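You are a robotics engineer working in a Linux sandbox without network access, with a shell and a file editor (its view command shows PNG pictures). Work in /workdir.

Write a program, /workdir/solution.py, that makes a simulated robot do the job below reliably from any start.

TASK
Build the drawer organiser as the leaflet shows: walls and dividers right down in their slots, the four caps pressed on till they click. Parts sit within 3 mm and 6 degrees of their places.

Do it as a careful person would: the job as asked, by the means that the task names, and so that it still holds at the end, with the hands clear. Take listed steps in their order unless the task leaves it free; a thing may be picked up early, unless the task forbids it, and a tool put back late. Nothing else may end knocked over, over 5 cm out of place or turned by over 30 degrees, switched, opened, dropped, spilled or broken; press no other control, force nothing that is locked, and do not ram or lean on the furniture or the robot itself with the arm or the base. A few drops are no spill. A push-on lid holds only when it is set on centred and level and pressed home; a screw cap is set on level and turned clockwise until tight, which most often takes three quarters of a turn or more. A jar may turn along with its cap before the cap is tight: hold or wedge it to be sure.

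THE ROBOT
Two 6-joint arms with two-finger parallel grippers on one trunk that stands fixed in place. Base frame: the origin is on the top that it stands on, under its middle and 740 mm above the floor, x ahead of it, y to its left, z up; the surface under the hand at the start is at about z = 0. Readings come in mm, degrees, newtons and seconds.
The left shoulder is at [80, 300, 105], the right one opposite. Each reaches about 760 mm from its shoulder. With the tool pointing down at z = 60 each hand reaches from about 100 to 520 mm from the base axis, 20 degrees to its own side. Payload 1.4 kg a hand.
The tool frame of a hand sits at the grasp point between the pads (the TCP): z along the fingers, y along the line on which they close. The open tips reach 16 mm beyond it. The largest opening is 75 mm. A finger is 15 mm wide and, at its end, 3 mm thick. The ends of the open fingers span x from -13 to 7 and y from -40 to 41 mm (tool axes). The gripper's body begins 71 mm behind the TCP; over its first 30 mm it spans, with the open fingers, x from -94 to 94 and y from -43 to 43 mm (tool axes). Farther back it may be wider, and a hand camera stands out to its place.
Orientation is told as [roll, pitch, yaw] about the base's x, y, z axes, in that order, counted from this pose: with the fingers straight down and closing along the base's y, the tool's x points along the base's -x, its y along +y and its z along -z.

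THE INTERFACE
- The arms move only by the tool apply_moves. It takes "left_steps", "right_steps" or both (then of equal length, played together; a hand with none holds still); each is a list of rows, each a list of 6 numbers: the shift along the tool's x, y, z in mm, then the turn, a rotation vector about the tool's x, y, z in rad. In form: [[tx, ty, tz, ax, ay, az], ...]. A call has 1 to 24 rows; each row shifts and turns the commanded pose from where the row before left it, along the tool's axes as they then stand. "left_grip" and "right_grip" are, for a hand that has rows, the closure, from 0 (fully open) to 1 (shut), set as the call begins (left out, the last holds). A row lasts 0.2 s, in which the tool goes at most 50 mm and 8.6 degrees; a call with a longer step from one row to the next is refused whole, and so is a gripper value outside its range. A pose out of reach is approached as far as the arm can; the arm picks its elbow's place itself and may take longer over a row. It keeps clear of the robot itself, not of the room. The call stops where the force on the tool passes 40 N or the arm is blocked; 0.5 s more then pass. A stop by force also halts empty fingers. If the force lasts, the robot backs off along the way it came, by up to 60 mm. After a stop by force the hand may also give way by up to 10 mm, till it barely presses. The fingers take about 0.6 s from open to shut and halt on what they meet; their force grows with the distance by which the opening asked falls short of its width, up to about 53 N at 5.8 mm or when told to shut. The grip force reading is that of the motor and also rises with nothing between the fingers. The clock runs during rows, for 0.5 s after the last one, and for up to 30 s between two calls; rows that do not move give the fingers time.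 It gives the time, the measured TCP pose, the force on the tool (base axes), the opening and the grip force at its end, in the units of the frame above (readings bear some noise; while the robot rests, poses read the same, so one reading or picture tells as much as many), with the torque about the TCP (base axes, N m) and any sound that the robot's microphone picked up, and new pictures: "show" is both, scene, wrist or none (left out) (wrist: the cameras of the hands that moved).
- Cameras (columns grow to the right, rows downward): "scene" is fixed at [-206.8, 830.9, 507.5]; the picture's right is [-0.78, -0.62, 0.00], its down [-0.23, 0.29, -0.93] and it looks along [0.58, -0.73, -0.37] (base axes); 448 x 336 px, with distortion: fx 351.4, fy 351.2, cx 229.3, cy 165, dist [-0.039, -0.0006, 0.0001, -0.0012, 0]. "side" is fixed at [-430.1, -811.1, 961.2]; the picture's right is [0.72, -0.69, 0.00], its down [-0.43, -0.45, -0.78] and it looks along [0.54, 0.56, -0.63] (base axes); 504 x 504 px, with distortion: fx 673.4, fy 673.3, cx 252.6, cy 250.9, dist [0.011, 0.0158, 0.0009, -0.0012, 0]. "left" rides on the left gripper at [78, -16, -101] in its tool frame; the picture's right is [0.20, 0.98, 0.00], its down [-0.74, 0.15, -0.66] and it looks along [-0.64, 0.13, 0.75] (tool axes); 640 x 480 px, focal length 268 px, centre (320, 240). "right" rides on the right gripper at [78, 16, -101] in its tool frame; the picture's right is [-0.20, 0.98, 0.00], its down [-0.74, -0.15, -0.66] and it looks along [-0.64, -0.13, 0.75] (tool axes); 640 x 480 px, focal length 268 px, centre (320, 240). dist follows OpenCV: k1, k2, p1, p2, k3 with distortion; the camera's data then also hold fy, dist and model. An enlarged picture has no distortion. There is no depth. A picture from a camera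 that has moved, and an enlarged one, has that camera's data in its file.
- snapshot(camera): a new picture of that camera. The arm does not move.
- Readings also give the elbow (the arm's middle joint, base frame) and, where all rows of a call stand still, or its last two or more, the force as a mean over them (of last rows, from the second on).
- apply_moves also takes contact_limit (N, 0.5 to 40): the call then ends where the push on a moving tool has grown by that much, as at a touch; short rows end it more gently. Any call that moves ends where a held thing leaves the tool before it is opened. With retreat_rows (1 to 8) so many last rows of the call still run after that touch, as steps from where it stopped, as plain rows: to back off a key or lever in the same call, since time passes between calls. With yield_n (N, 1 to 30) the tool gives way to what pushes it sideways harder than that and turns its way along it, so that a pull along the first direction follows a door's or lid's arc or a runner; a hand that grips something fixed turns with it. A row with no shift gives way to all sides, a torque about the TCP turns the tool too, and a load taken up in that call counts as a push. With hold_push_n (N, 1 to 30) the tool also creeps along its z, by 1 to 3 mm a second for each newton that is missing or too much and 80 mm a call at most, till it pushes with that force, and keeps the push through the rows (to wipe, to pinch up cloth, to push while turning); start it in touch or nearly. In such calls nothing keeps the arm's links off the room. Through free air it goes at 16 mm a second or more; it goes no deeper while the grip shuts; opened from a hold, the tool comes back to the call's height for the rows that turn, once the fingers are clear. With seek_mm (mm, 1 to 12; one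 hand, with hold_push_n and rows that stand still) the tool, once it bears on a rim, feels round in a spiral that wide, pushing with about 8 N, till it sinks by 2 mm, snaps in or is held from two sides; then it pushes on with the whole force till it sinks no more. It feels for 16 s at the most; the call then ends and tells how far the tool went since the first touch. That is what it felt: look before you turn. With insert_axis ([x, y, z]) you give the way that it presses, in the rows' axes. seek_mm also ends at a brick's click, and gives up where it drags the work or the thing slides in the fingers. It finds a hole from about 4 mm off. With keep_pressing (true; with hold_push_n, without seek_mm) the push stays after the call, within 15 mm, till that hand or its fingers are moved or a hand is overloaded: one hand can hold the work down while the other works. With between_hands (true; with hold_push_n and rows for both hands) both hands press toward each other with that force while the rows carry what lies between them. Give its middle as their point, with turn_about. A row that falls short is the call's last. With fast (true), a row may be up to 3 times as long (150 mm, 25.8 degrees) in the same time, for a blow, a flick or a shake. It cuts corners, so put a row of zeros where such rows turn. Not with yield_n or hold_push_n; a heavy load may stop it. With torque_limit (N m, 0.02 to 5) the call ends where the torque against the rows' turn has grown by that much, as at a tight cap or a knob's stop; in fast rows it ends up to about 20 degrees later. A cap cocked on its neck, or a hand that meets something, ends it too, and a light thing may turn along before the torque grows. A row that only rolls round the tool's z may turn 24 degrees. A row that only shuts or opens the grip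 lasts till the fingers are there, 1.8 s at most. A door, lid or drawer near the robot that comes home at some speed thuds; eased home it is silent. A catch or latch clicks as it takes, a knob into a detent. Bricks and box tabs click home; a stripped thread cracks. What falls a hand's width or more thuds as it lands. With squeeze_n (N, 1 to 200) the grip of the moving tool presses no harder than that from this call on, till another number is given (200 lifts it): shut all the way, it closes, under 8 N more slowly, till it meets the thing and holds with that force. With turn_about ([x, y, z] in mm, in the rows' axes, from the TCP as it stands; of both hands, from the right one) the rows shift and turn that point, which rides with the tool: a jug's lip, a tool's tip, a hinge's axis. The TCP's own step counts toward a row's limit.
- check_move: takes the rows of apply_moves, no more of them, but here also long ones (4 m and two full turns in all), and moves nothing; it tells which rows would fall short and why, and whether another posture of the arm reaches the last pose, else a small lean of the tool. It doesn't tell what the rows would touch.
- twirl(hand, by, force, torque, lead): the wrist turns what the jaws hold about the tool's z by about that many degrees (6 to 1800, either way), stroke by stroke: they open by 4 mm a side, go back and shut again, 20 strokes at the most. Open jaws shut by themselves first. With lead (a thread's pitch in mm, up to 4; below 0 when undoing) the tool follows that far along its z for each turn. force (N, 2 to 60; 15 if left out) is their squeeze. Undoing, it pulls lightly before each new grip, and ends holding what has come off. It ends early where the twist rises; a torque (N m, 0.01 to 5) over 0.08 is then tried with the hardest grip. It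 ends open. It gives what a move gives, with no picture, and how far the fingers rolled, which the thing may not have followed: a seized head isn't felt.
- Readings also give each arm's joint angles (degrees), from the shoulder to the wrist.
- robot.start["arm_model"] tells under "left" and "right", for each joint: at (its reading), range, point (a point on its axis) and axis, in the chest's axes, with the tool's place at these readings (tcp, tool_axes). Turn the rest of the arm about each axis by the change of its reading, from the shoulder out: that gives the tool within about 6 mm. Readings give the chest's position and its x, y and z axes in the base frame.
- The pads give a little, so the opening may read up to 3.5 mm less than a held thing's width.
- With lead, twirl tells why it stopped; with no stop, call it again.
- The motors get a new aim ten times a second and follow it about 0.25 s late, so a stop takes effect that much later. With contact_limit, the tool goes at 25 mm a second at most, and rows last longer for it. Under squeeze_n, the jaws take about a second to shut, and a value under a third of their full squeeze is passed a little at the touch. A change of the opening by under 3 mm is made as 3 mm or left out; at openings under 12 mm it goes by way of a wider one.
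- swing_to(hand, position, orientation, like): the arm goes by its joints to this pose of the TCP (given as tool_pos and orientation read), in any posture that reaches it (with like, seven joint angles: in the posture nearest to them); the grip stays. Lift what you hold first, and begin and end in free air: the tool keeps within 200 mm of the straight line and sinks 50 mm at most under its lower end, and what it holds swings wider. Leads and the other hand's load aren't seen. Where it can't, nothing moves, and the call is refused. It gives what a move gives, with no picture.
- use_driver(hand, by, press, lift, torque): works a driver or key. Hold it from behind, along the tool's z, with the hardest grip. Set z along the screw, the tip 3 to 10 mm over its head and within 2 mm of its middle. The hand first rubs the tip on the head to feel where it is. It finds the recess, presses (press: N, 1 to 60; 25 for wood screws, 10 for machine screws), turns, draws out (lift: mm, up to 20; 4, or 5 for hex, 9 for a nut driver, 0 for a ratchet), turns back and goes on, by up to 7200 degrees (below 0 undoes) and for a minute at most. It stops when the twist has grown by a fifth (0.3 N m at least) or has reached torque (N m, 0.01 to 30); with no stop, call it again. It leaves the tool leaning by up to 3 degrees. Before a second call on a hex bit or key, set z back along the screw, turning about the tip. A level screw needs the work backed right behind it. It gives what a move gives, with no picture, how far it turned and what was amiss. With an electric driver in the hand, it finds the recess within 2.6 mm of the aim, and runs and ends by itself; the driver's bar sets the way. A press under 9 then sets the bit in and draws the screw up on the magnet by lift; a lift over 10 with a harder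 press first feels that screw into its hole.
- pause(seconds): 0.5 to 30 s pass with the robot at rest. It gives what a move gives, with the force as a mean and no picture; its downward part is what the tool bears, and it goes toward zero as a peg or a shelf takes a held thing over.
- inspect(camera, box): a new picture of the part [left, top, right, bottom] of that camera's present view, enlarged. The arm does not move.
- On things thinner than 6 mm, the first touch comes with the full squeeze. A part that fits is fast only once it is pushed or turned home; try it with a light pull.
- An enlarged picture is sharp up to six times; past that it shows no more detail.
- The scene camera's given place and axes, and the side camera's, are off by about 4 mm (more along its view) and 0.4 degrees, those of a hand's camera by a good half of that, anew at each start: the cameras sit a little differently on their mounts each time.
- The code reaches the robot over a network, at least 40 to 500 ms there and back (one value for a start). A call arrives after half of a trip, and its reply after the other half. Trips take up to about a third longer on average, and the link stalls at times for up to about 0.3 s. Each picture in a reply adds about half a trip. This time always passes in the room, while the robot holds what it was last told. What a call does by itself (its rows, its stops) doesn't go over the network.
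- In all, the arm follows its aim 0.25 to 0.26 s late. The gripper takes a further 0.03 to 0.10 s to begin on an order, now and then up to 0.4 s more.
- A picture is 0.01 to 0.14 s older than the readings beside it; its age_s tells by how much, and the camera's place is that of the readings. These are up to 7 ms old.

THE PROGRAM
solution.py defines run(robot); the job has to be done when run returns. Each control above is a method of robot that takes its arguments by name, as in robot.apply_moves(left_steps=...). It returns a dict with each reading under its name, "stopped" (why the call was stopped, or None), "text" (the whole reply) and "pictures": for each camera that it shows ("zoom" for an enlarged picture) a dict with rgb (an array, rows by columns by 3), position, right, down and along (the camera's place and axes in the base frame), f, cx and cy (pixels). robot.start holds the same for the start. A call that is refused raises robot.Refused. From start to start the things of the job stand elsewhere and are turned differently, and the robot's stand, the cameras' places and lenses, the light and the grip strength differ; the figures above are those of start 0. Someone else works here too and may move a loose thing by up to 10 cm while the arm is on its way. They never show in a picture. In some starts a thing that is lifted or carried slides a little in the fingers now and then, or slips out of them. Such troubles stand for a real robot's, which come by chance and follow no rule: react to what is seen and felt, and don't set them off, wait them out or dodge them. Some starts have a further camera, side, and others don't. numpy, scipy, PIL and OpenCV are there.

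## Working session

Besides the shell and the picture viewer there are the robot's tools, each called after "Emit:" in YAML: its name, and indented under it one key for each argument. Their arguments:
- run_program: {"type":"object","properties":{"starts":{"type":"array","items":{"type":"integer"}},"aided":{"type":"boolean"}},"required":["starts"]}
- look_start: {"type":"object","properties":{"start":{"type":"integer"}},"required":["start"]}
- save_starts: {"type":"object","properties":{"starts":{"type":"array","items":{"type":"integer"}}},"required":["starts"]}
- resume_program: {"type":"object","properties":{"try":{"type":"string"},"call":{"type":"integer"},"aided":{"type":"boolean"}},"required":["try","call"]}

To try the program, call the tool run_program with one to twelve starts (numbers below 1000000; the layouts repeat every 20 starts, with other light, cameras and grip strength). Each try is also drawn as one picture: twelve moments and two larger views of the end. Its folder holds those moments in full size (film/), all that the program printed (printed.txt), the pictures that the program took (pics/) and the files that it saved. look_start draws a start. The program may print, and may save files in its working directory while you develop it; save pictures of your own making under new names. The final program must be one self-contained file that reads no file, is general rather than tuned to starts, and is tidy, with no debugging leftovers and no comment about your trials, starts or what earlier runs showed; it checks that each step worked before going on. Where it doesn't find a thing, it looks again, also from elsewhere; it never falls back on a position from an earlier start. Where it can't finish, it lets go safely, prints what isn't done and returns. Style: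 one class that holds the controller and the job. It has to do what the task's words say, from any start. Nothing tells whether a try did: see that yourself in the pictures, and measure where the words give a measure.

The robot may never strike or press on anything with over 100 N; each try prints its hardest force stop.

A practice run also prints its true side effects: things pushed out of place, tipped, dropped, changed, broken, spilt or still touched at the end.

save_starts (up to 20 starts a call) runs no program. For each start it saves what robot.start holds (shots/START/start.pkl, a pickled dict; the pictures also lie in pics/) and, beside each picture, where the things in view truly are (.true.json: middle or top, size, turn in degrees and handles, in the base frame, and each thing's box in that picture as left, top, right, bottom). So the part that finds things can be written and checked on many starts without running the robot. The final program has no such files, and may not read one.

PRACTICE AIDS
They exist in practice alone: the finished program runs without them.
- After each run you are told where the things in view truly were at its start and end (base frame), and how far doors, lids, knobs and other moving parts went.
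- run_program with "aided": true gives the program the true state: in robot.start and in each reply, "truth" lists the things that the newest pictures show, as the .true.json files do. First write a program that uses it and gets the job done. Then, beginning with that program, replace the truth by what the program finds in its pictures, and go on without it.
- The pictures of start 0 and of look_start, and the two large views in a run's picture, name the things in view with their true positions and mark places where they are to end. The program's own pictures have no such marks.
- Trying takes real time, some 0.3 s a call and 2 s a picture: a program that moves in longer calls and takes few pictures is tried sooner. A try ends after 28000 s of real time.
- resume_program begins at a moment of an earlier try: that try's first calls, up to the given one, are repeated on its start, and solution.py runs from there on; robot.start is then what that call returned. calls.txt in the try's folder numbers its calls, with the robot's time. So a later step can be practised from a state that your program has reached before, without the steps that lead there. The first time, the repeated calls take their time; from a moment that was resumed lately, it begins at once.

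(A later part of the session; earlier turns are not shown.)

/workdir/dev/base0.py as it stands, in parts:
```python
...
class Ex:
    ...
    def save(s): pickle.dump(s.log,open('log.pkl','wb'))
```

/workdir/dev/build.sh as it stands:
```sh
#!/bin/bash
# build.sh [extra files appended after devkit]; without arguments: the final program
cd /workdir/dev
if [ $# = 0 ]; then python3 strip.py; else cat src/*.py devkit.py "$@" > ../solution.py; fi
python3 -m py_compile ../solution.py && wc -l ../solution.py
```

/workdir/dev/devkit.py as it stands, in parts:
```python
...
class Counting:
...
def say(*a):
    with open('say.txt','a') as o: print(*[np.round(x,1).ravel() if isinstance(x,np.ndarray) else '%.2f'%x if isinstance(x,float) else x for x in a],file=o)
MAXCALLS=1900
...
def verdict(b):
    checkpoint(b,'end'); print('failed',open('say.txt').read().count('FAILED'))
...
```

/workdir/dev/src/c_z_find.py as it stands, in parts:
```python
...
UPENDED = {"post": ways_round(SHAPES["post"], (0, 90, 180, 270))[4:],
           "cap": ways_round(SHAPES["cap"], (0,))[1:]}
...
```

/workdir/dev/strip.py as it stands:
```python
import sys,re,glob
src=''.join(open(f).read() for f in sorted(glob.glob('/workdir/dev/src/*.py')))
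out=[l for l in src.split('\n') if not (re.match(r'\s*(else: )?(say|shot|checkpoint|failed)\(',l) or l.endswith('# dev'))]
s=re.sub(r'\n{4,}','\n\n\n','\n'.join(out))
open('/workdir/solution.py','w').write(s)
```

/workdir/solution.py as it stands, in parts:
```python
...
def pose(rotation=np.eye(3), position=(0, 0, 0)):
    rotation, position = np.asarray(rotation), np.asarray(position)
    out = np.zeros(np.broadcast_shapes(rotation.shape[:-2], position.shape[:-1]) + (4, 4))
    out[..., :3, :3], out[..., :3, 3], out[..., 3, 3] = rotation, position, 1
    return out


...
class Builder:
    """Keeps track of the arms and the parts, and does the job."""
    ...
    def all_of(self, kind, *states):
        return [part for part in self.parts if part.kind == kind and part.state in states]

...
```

View /workdir/dev/end_054.png

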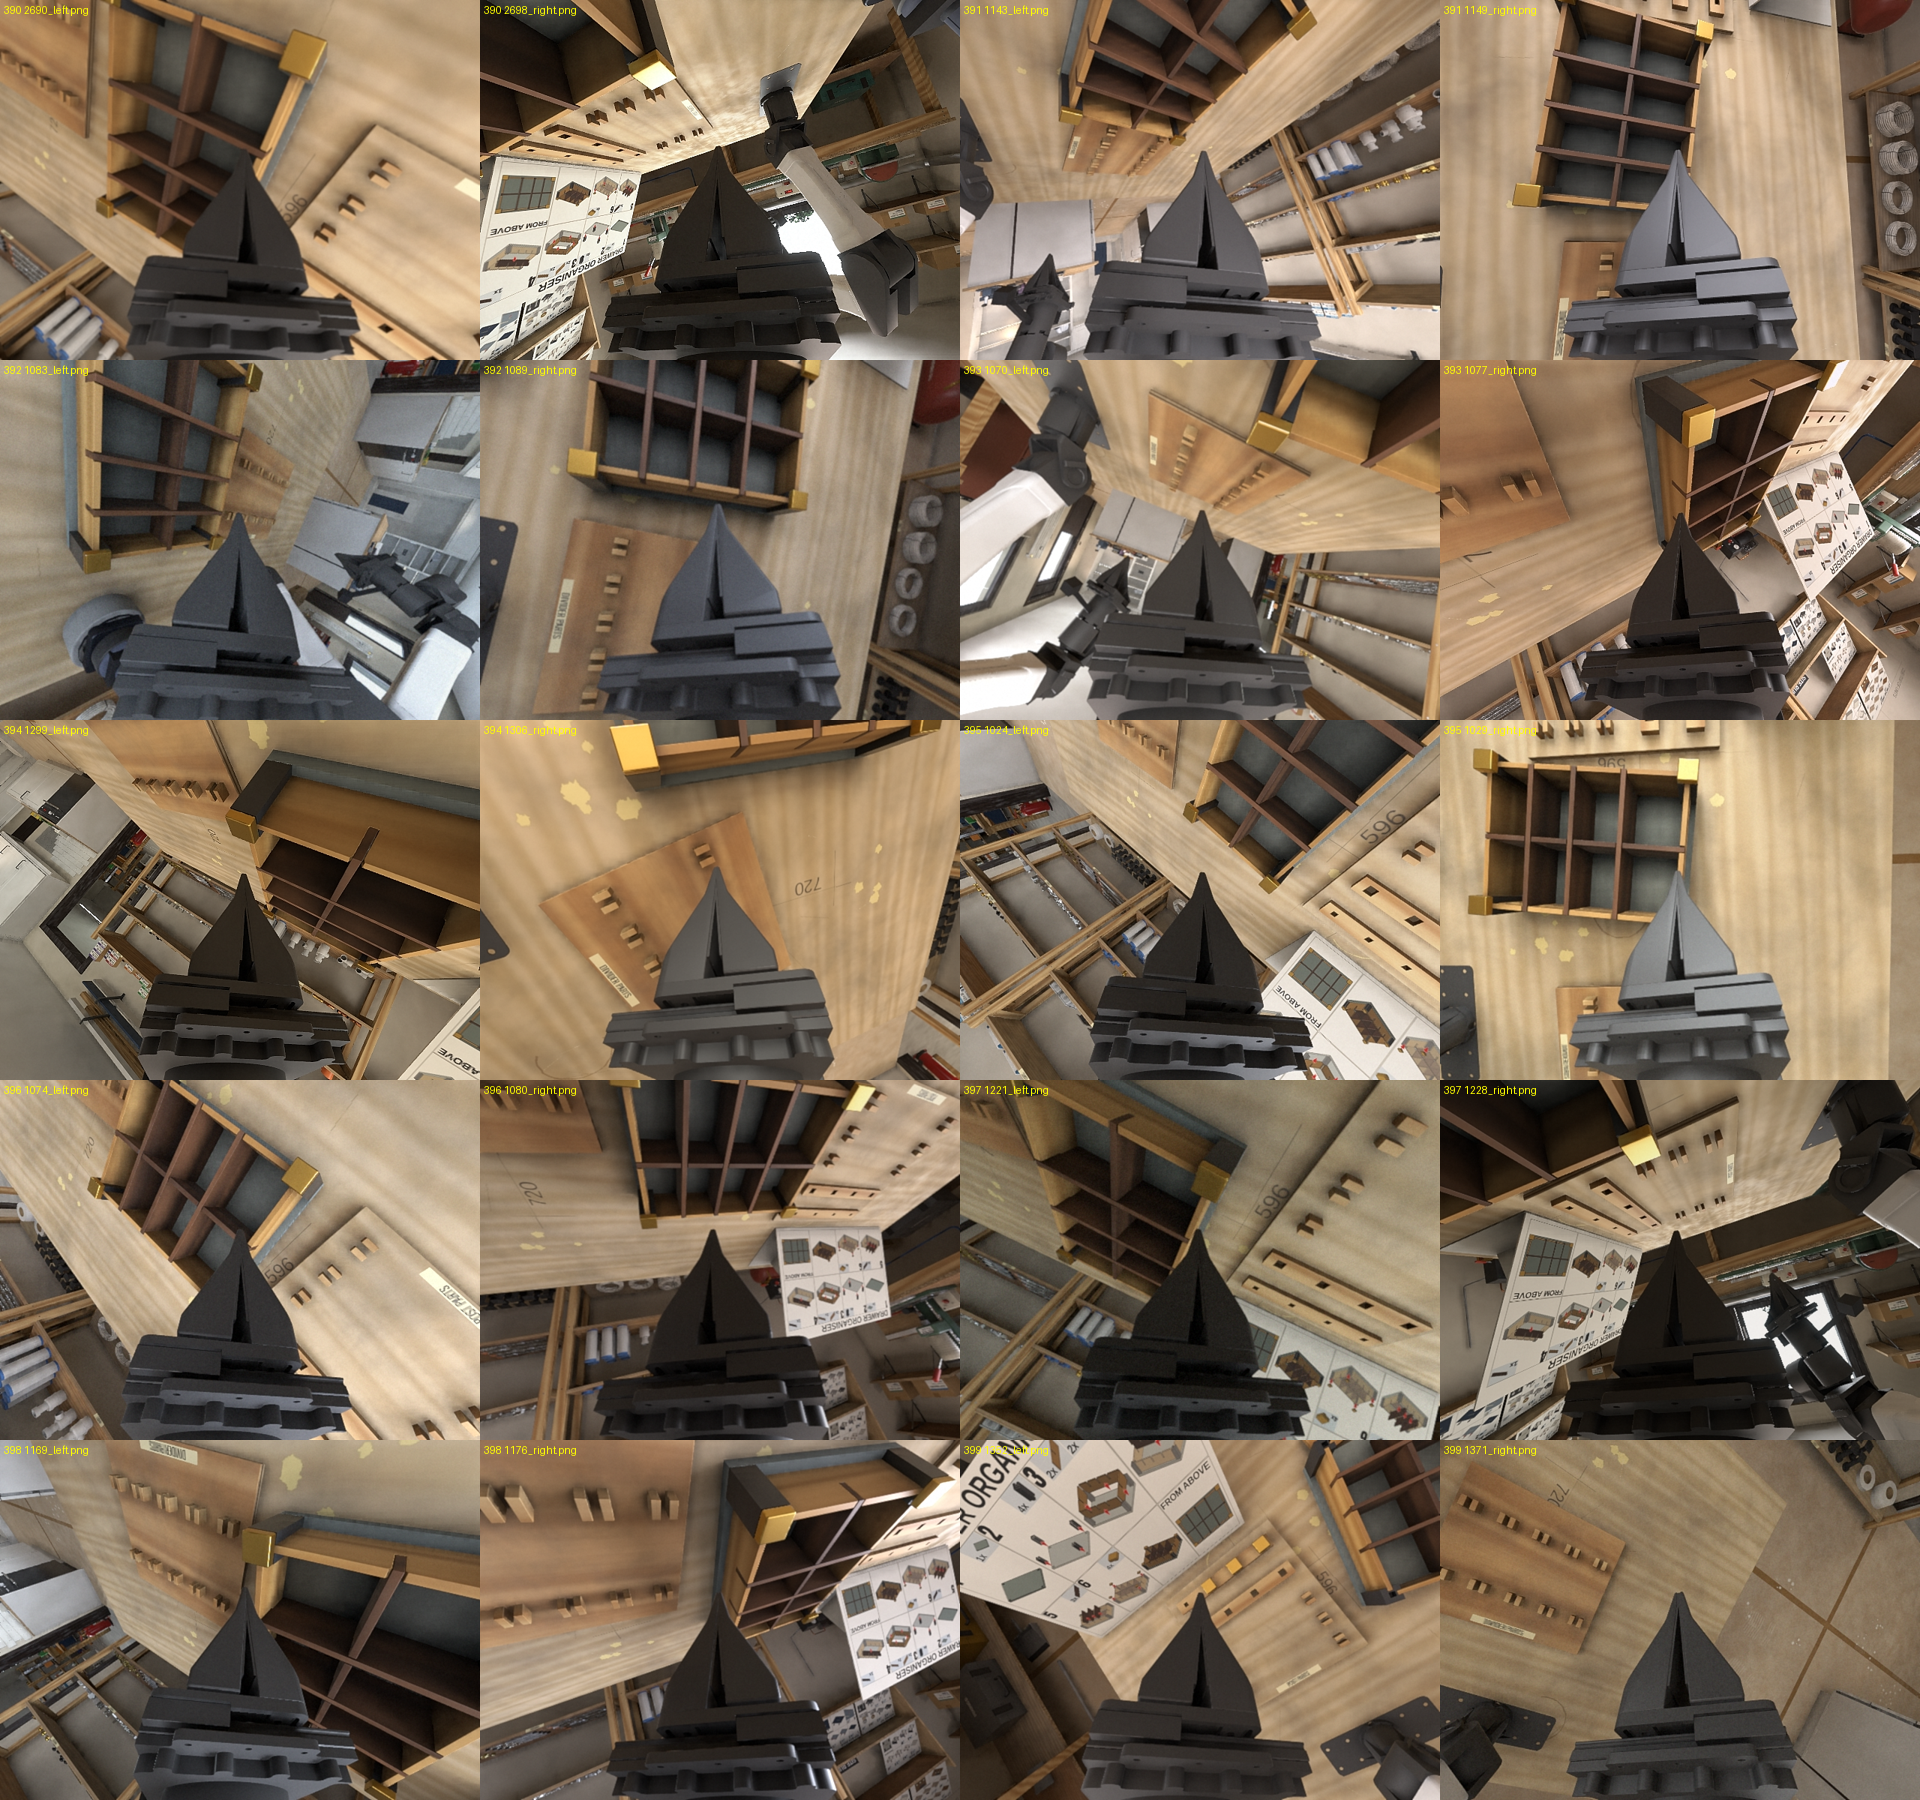

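```bash
cd /workdir/dev; python3 - <<'EOF'
import glob,os
from PIL import Image, ImageDraw, ImageOps
import numpy as np
fs=sorted(glob.glob('/workdir/runs/054_start390/pics/*.png'),key=lambda f:int(os.path.basename(f).split('_')[0]))
print(len(fs))
fs=[f for f in fs if int(os.path.basename(f).split('_')[0])>300]
sel=fs[::max(1,len(fs)//63)][:64]
W,H=240,180
out=Image.new('RGB',(8*W,8*H))
for k,f in enumerate(sel):
    im=Image.open(f).convert('RGB').resize((W,H)); im=Image.fromarray(np.uint8(255*(np.array(im)/255)**.7))
    ImageDraw.Draw(im).text((4,4),os.path.basename(f)[:-4],fill=(255,255,0)); out.paste(im,(k%8*W,k//8*H))
out.save('mont.png')
EOF
```

```text
476
```

View /workdir/dev/mont.png

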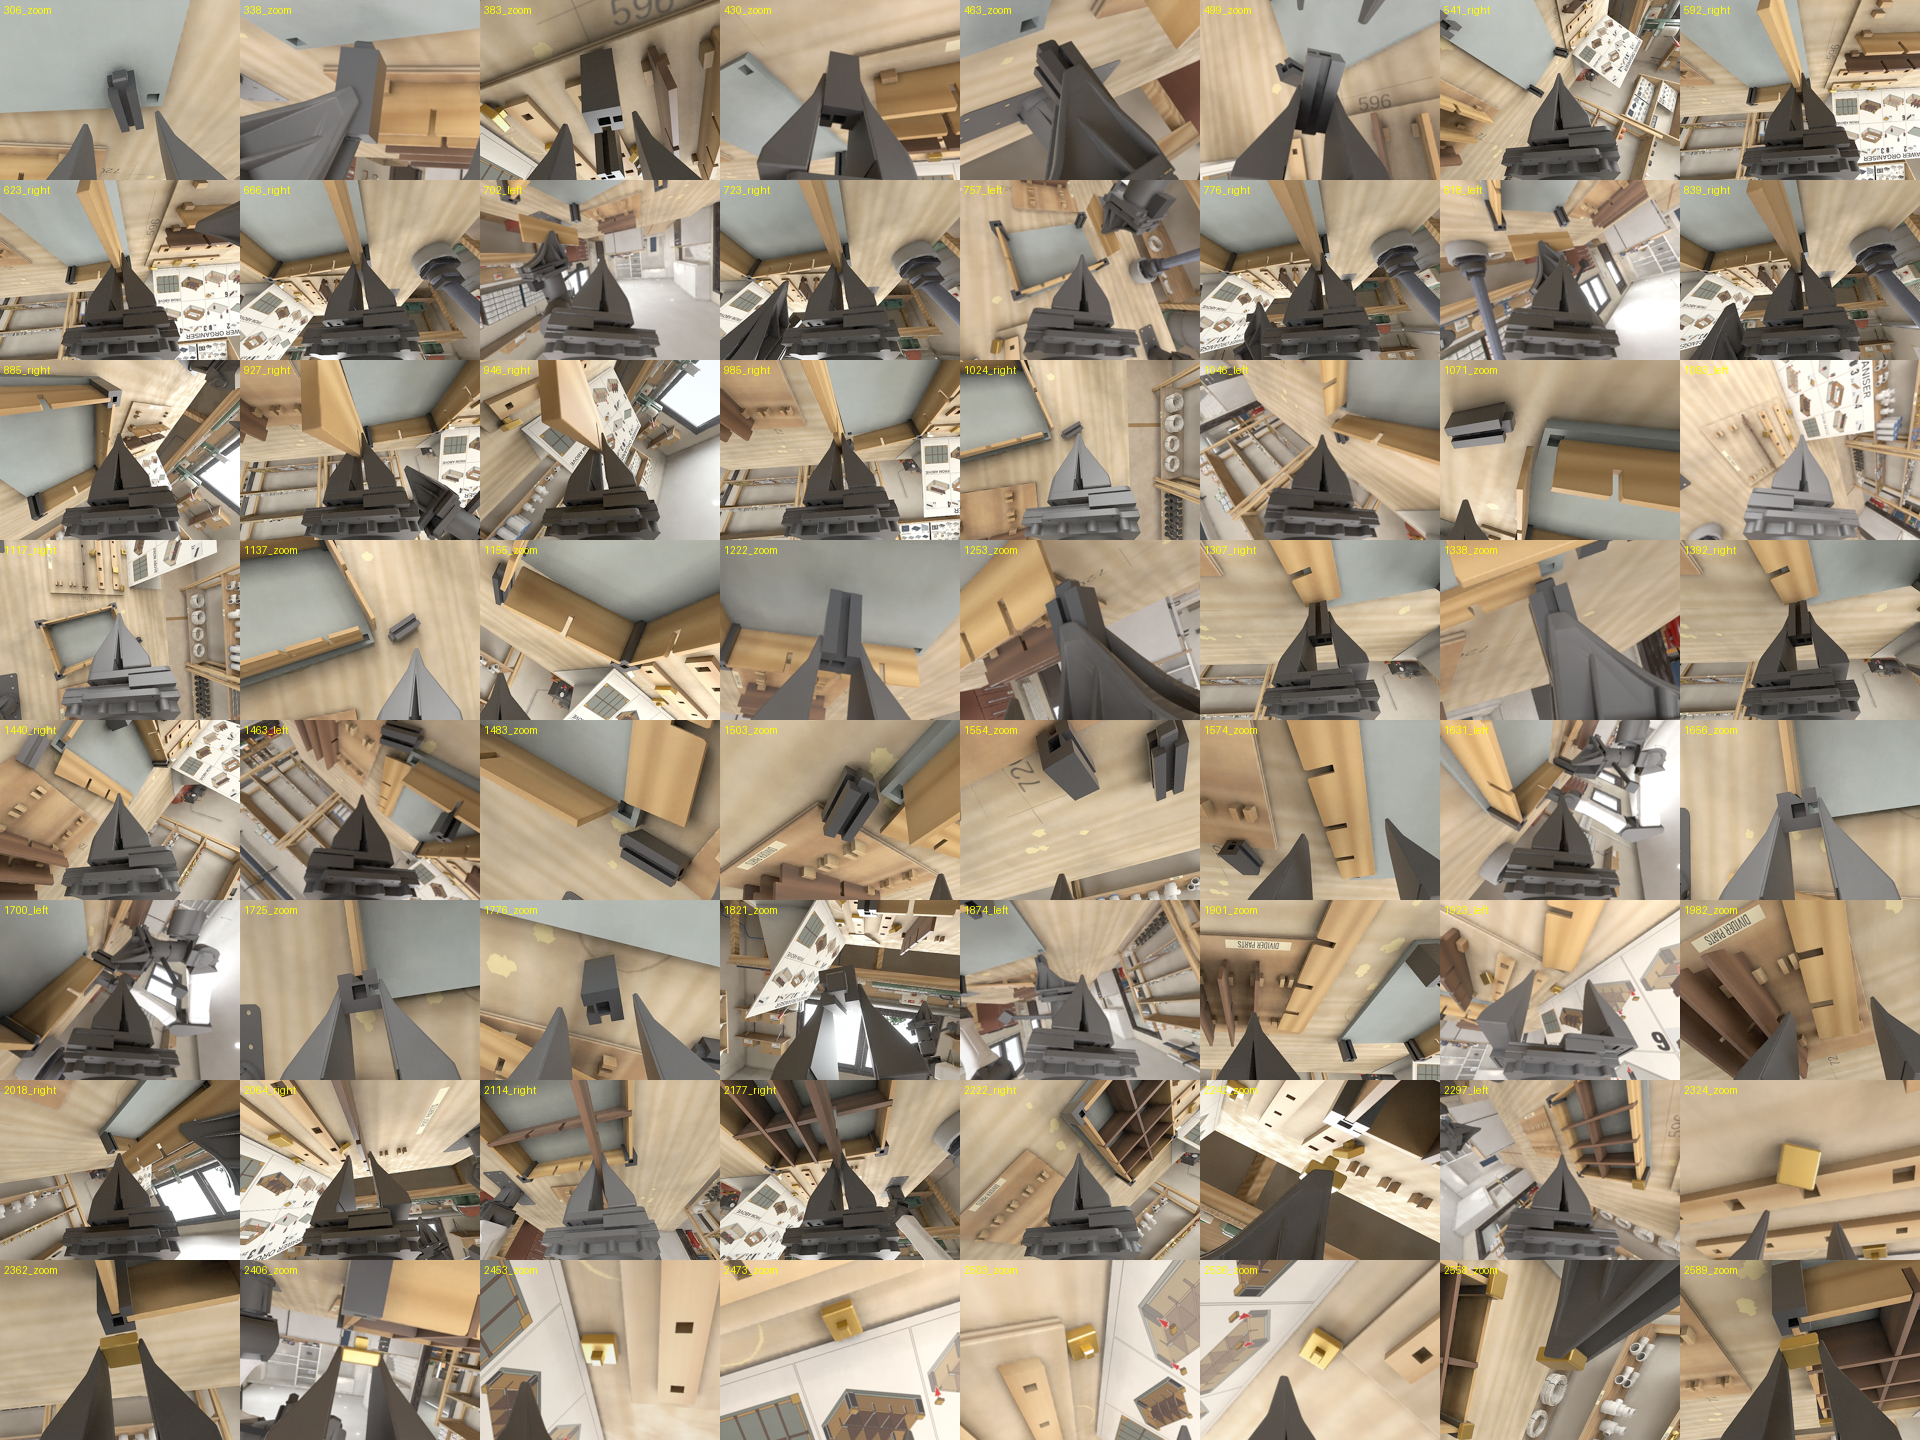

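```bash
cd /workdir/dev; ls ../runs/054_start390/pics | grep png | sort -n | awk -F_ '$1>=480 && $1<=1030' | tr '\n' ' '; cat mont2.py; cat src/i_insert.py
```

```text
482_zoom.png 490_zoom.png 494_zoom.png 495_zoom.png 498_zoom.png 499_zoom.png 518_left.png 519_right.png 520_zoom.png 521_zoom.png 534_left.png 541_right.png 544_zoom.png 552_right.png 553_zoom.png 579_right.png 591_right.png 592_right.png 596_left.png 597_right.png 598_right.png 599_zoom.png 622_left.png 623_right.png 624_right.png 625_zoom.png 645_left.png 652_right.png 655_right.png 666_right.png 667_right.png 684_left.png 685_right.png 686_right.png 687_zoom.png 702_left.png 703_right.png 704_right.png 705_zoom.png 721_left.png 722_right.png 723_right.png 724_zoom.png 739_left.png 740_right.png 741_right.png 742_zoom.png 757_left.png 758_right.png 759_right.png 760_zoom.png 774_left.png 775_right.png 776_right.png 777_zoom.png 797_left.png 798_right.png 799_right.png 800_zoom.png 818_left.png 819_right.png 820_right.png 821_zoom.png 837_left.png 838_right.png 839_right.png 840_zoom.png 865_left.png 871_right.png 877_left.png 878_zoom.png 885_right.png 886_zoom.png 889_right.png 902_right.png 903_right.png 926_left.png 927_right.png 928_right.png 929_zoom.png 935_right.png 939_right.png 940_zoom.png 946_right.png 949_left.png 950_right.png 965_left.png 969_right.png 970_left.png 985_right.png 986_right.png 1006_left.png 1012_right.png 1018_left.png 1019_zoom.png 1024_right.png 1025_zoom.png import sys, glob, os
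from PIL import Image, ImageDraw
d = sys.argv[1]
ids = [int(x) for x in sys.argv[2:]]
fs = [f for i in ids for f in glob.glob(d + '/pics/*.png') if int(os.path.basename(f).split('_')[0]) == i]
W, H, cols = 400, 300, 4
out = Image.new('RGB', (cols * W, (len(fs) + cols - 1) // cols * H))
for k, f in enumerate(fs):
    im = Image.open(f).convert('RGB'); im.thumbnail((W, H))
    ImageDraw.Draw(im).text((4, 4), os.path.basename(f), fill=(255, 255, 0))
    out.paste(im, ((k % cols) * W, (k // cols) * H))
out.save('/workdir/dev/mont.png'); print(out.size, len(fs))

    # -----------------------------------------------------------------------------------------
    # Putting a held part in its place

    def feet(self, hand, place):
        """How far the held part's feet are from their seats, in the place's axes."""
        part = self.arms[hand].part
        now = inverse(self.bottom() @ place) @ self.tool(hand) @ part.hold
        return carry(now, FEET[part.kind]) - FEET[part.kind]

    def enter(self, hand, place, height, aside):
        """Tries once to get past the mouth at this height; walls lean in with one edge first."""
        part = self.arms[hand].part
        mouth = self.bottom() @ place @ shift(*aside, height)
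        feet, back = carry(part.hold, FEET[part.kind]), inverse(part.hold)
        leaning = "wall" in part.kind and height == MOUTHS[part.kind][0]
        if leaning:
            def at(side, degrees, ahead, z):
                return (mouth @ shift(0, side * (3 + ahead), z) @ turn("x", -side * degrees)
                        @ shift(y=-3 * side) @ back)

            side = max((1, -1), key=lambda side: self.leeway(hand, at(side, LEAN, 0, 0)))
            over = at(side, LEAN, -2.5, 4)
            stages = [(at(side, LEAN, -2.5, -5), 0, 4), (at(side, LEAN, 3, -6), 0, 4),
                      (at(side, 0, 3, -7), 0, 5), (at(side, 0, 0, -12), 0, 3)]
        else:
            over = shift(z=3.5) @ mouth @ back
            stages = [(shift(z=-2) @ mouth @ back, 0, 3), (shift(z=-10) @ mouth @ back, 0, 3)]
        if not self.line(hand, shift(z=1) @ over, pace=6):
            return False
        self.settle(hand, over, feet, 1 if leaning else .6)
        say("over", self.feet(hand, place))
        if norm(self.miss(hand, over, feet)[:, :2]).max() > 6:
            return False
        self.press(hand, stages, feet.mean(0))
        say("in", self.robot.n, self.feet(hand, place))
        return self.feet(hand, place)[:, 2].max() < height - (3.8 if part.kind in SMALL else 6.5)

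    def lower(self, hand, place, goal):
        """Lowers the part in its slot step by step; returns whether it got down to this height."""
        part = self.arms[hand].part
        seat, point = self.bottom() @ place, carry(part.hold, FEET[part.kind]).mean(0)
        lowest, stuck = np.inf, 0
        while stuck < 2:
            feet = self.feet(hand, place)
            say("lower", self.robot.n, feet, stuck)
            if feet[:, 2].max() < goal + 3.5:
                return True
            if np.abs(feet[:, :2]).max() > 6 or np.ptp(feet[:, 2]) > 7:
                return False
            height = feet[:, 2].mean()
            stuck, lowest = (0, height) if height < lowest - 4.5 else (stuck + 1, lowest)
            step = seat @ shift(z=max(height - 11, goal or -4))
            if not self.press(hand, [(step @ inverse(part.hold), 0, 4)], point):
                return False
        return False

    def insert(self, hand, place, attempt):
        """Takes the held part through each mouth down to its seat; returns whether it is there."""
        mouths = MOUTHS[self.arms[hand].part.kind]
        for height, below in zip(mouths, (*mouths[1:], None)):
            for aside in np.roll(DITHER, -3 * attempt, 0)[:3 if height < mouths[0] else 2]:
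                if self.enter(hand, place, height, aside):
                    break
            else:
                return False
            if not self.lower(hand, place, below + 6 if below else 0):
                return False
        return True
```

```bash
cd /workdir/dev; cat > mont3.py <<'EOF'
import sys, glob, os, numpy as np
from PIL import Image, ImageDraw
d = sys.argv[1]; ids = [int(x) for x in sys.argv[2:]]
fs = [f for i in ids for f in glob.glob(d + '/pics/*.png') if int(os.path.basename(f).split('_')[0]) == i]
W, H, cols = 480, 360, 4
out = Image.new('RGB', (cols * W, (len(fs) + cols - 1) // cols * H))
for k, f in enumerate(fs):
    im = Image.open(f).convert('RGB').resize((W, H)); im=Image.fromarray(np.uint8(255*(np.array(im)/255)**.6))
    ImageDraw.Draw(im).text((4, 4), os.path.basename(f), fill=(255, 255, 0))
    out.paste(im, ((k % cols) * W, (k // cols) * H))
out.save('/workdir/dev/mont.png'); print(out.size, len(fs))
EOF
python3 mont3.py ../runs/054_start390 666 687 705 724 760 800 821 840 865 878 886 902 929 940 986 1006
```

```text
(1920, 1440) 16
```

View /workdir/dev/mont.png

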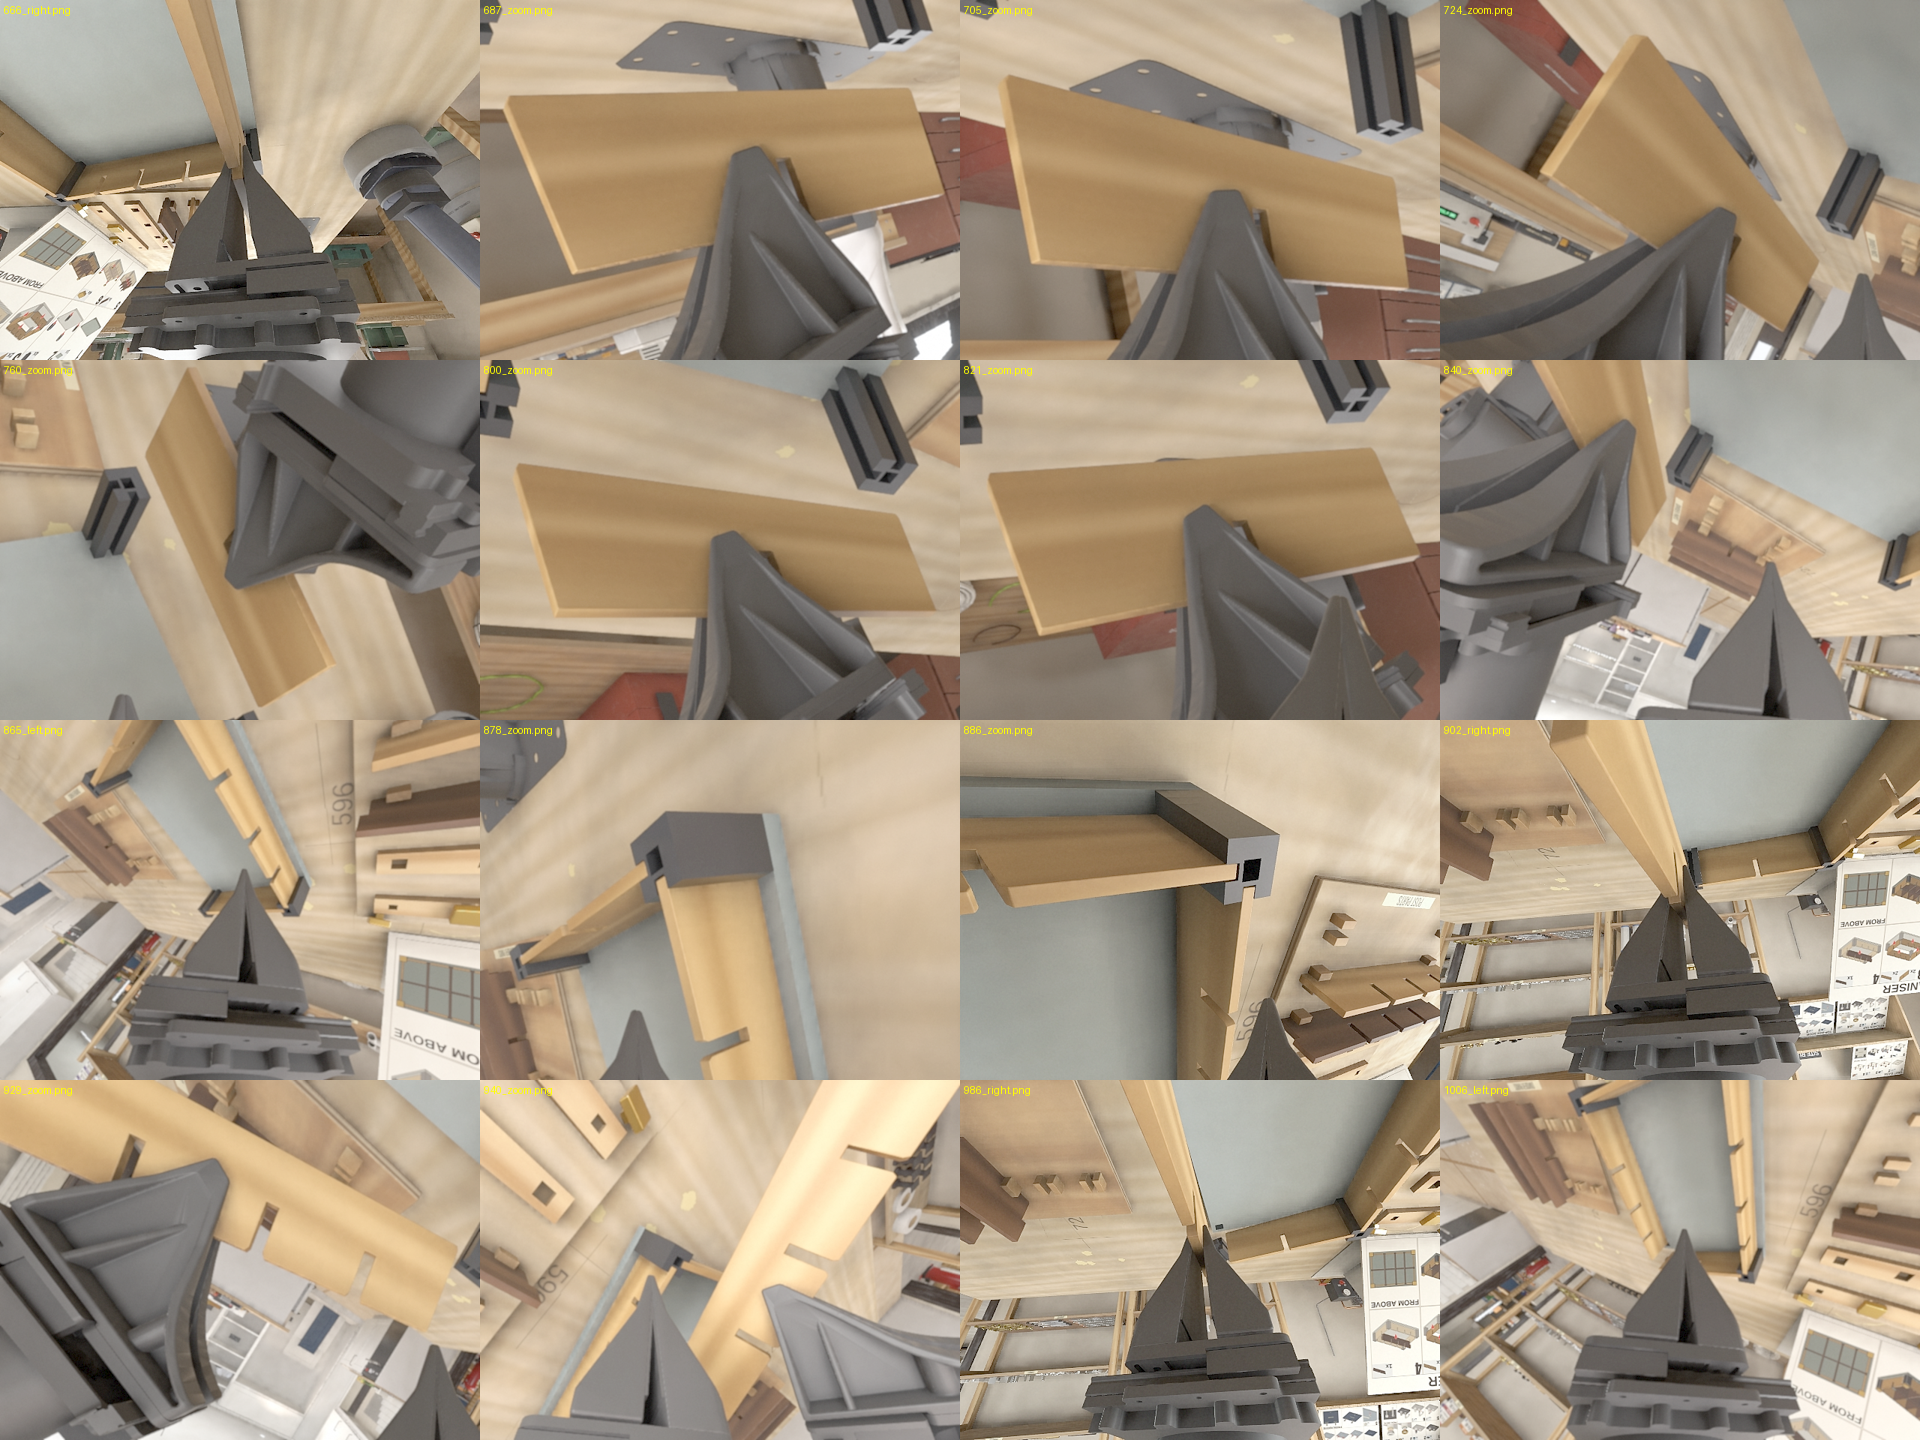

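```bash
cd /workdir/dev; cat > inject3.py <<'EOF'
def run(robot):
    start=int(os.getcwd().split('start')[-1])
    b=Builder(Counting(robot)); b.random=np.random.default_rng(start)
    mode=INJECT.get(start); say('MODE',mode); done=[]
    advance=Builder.advance
    def adv(s,kinds):
        if list(kinds)==['post'] and mode is not None and not done:
            posts=[c for c in s.all_of('post','loose') if c.sure]
            if posts:
                c=min(posts,key=lambda c:abs(c.pose[2,2])); c.pose=c.pose@UPENDED['post'][mode]; done.append(c); say('INJECTED',c.pose[:3,3],c.pose[:3,2])
        return advance(s,kinds)
    Builder.advance=adv
    try: b.run()
    finally: verdict(b)
INJECT={399:3,410:3,419:3,400:3,401:0,402:3,406:2,408:3,416:3}
MAXFAIL=14; MAXCALLS=2300
EOF
./build.sh inject3.py
```

```text
2612 ../solution.py
```

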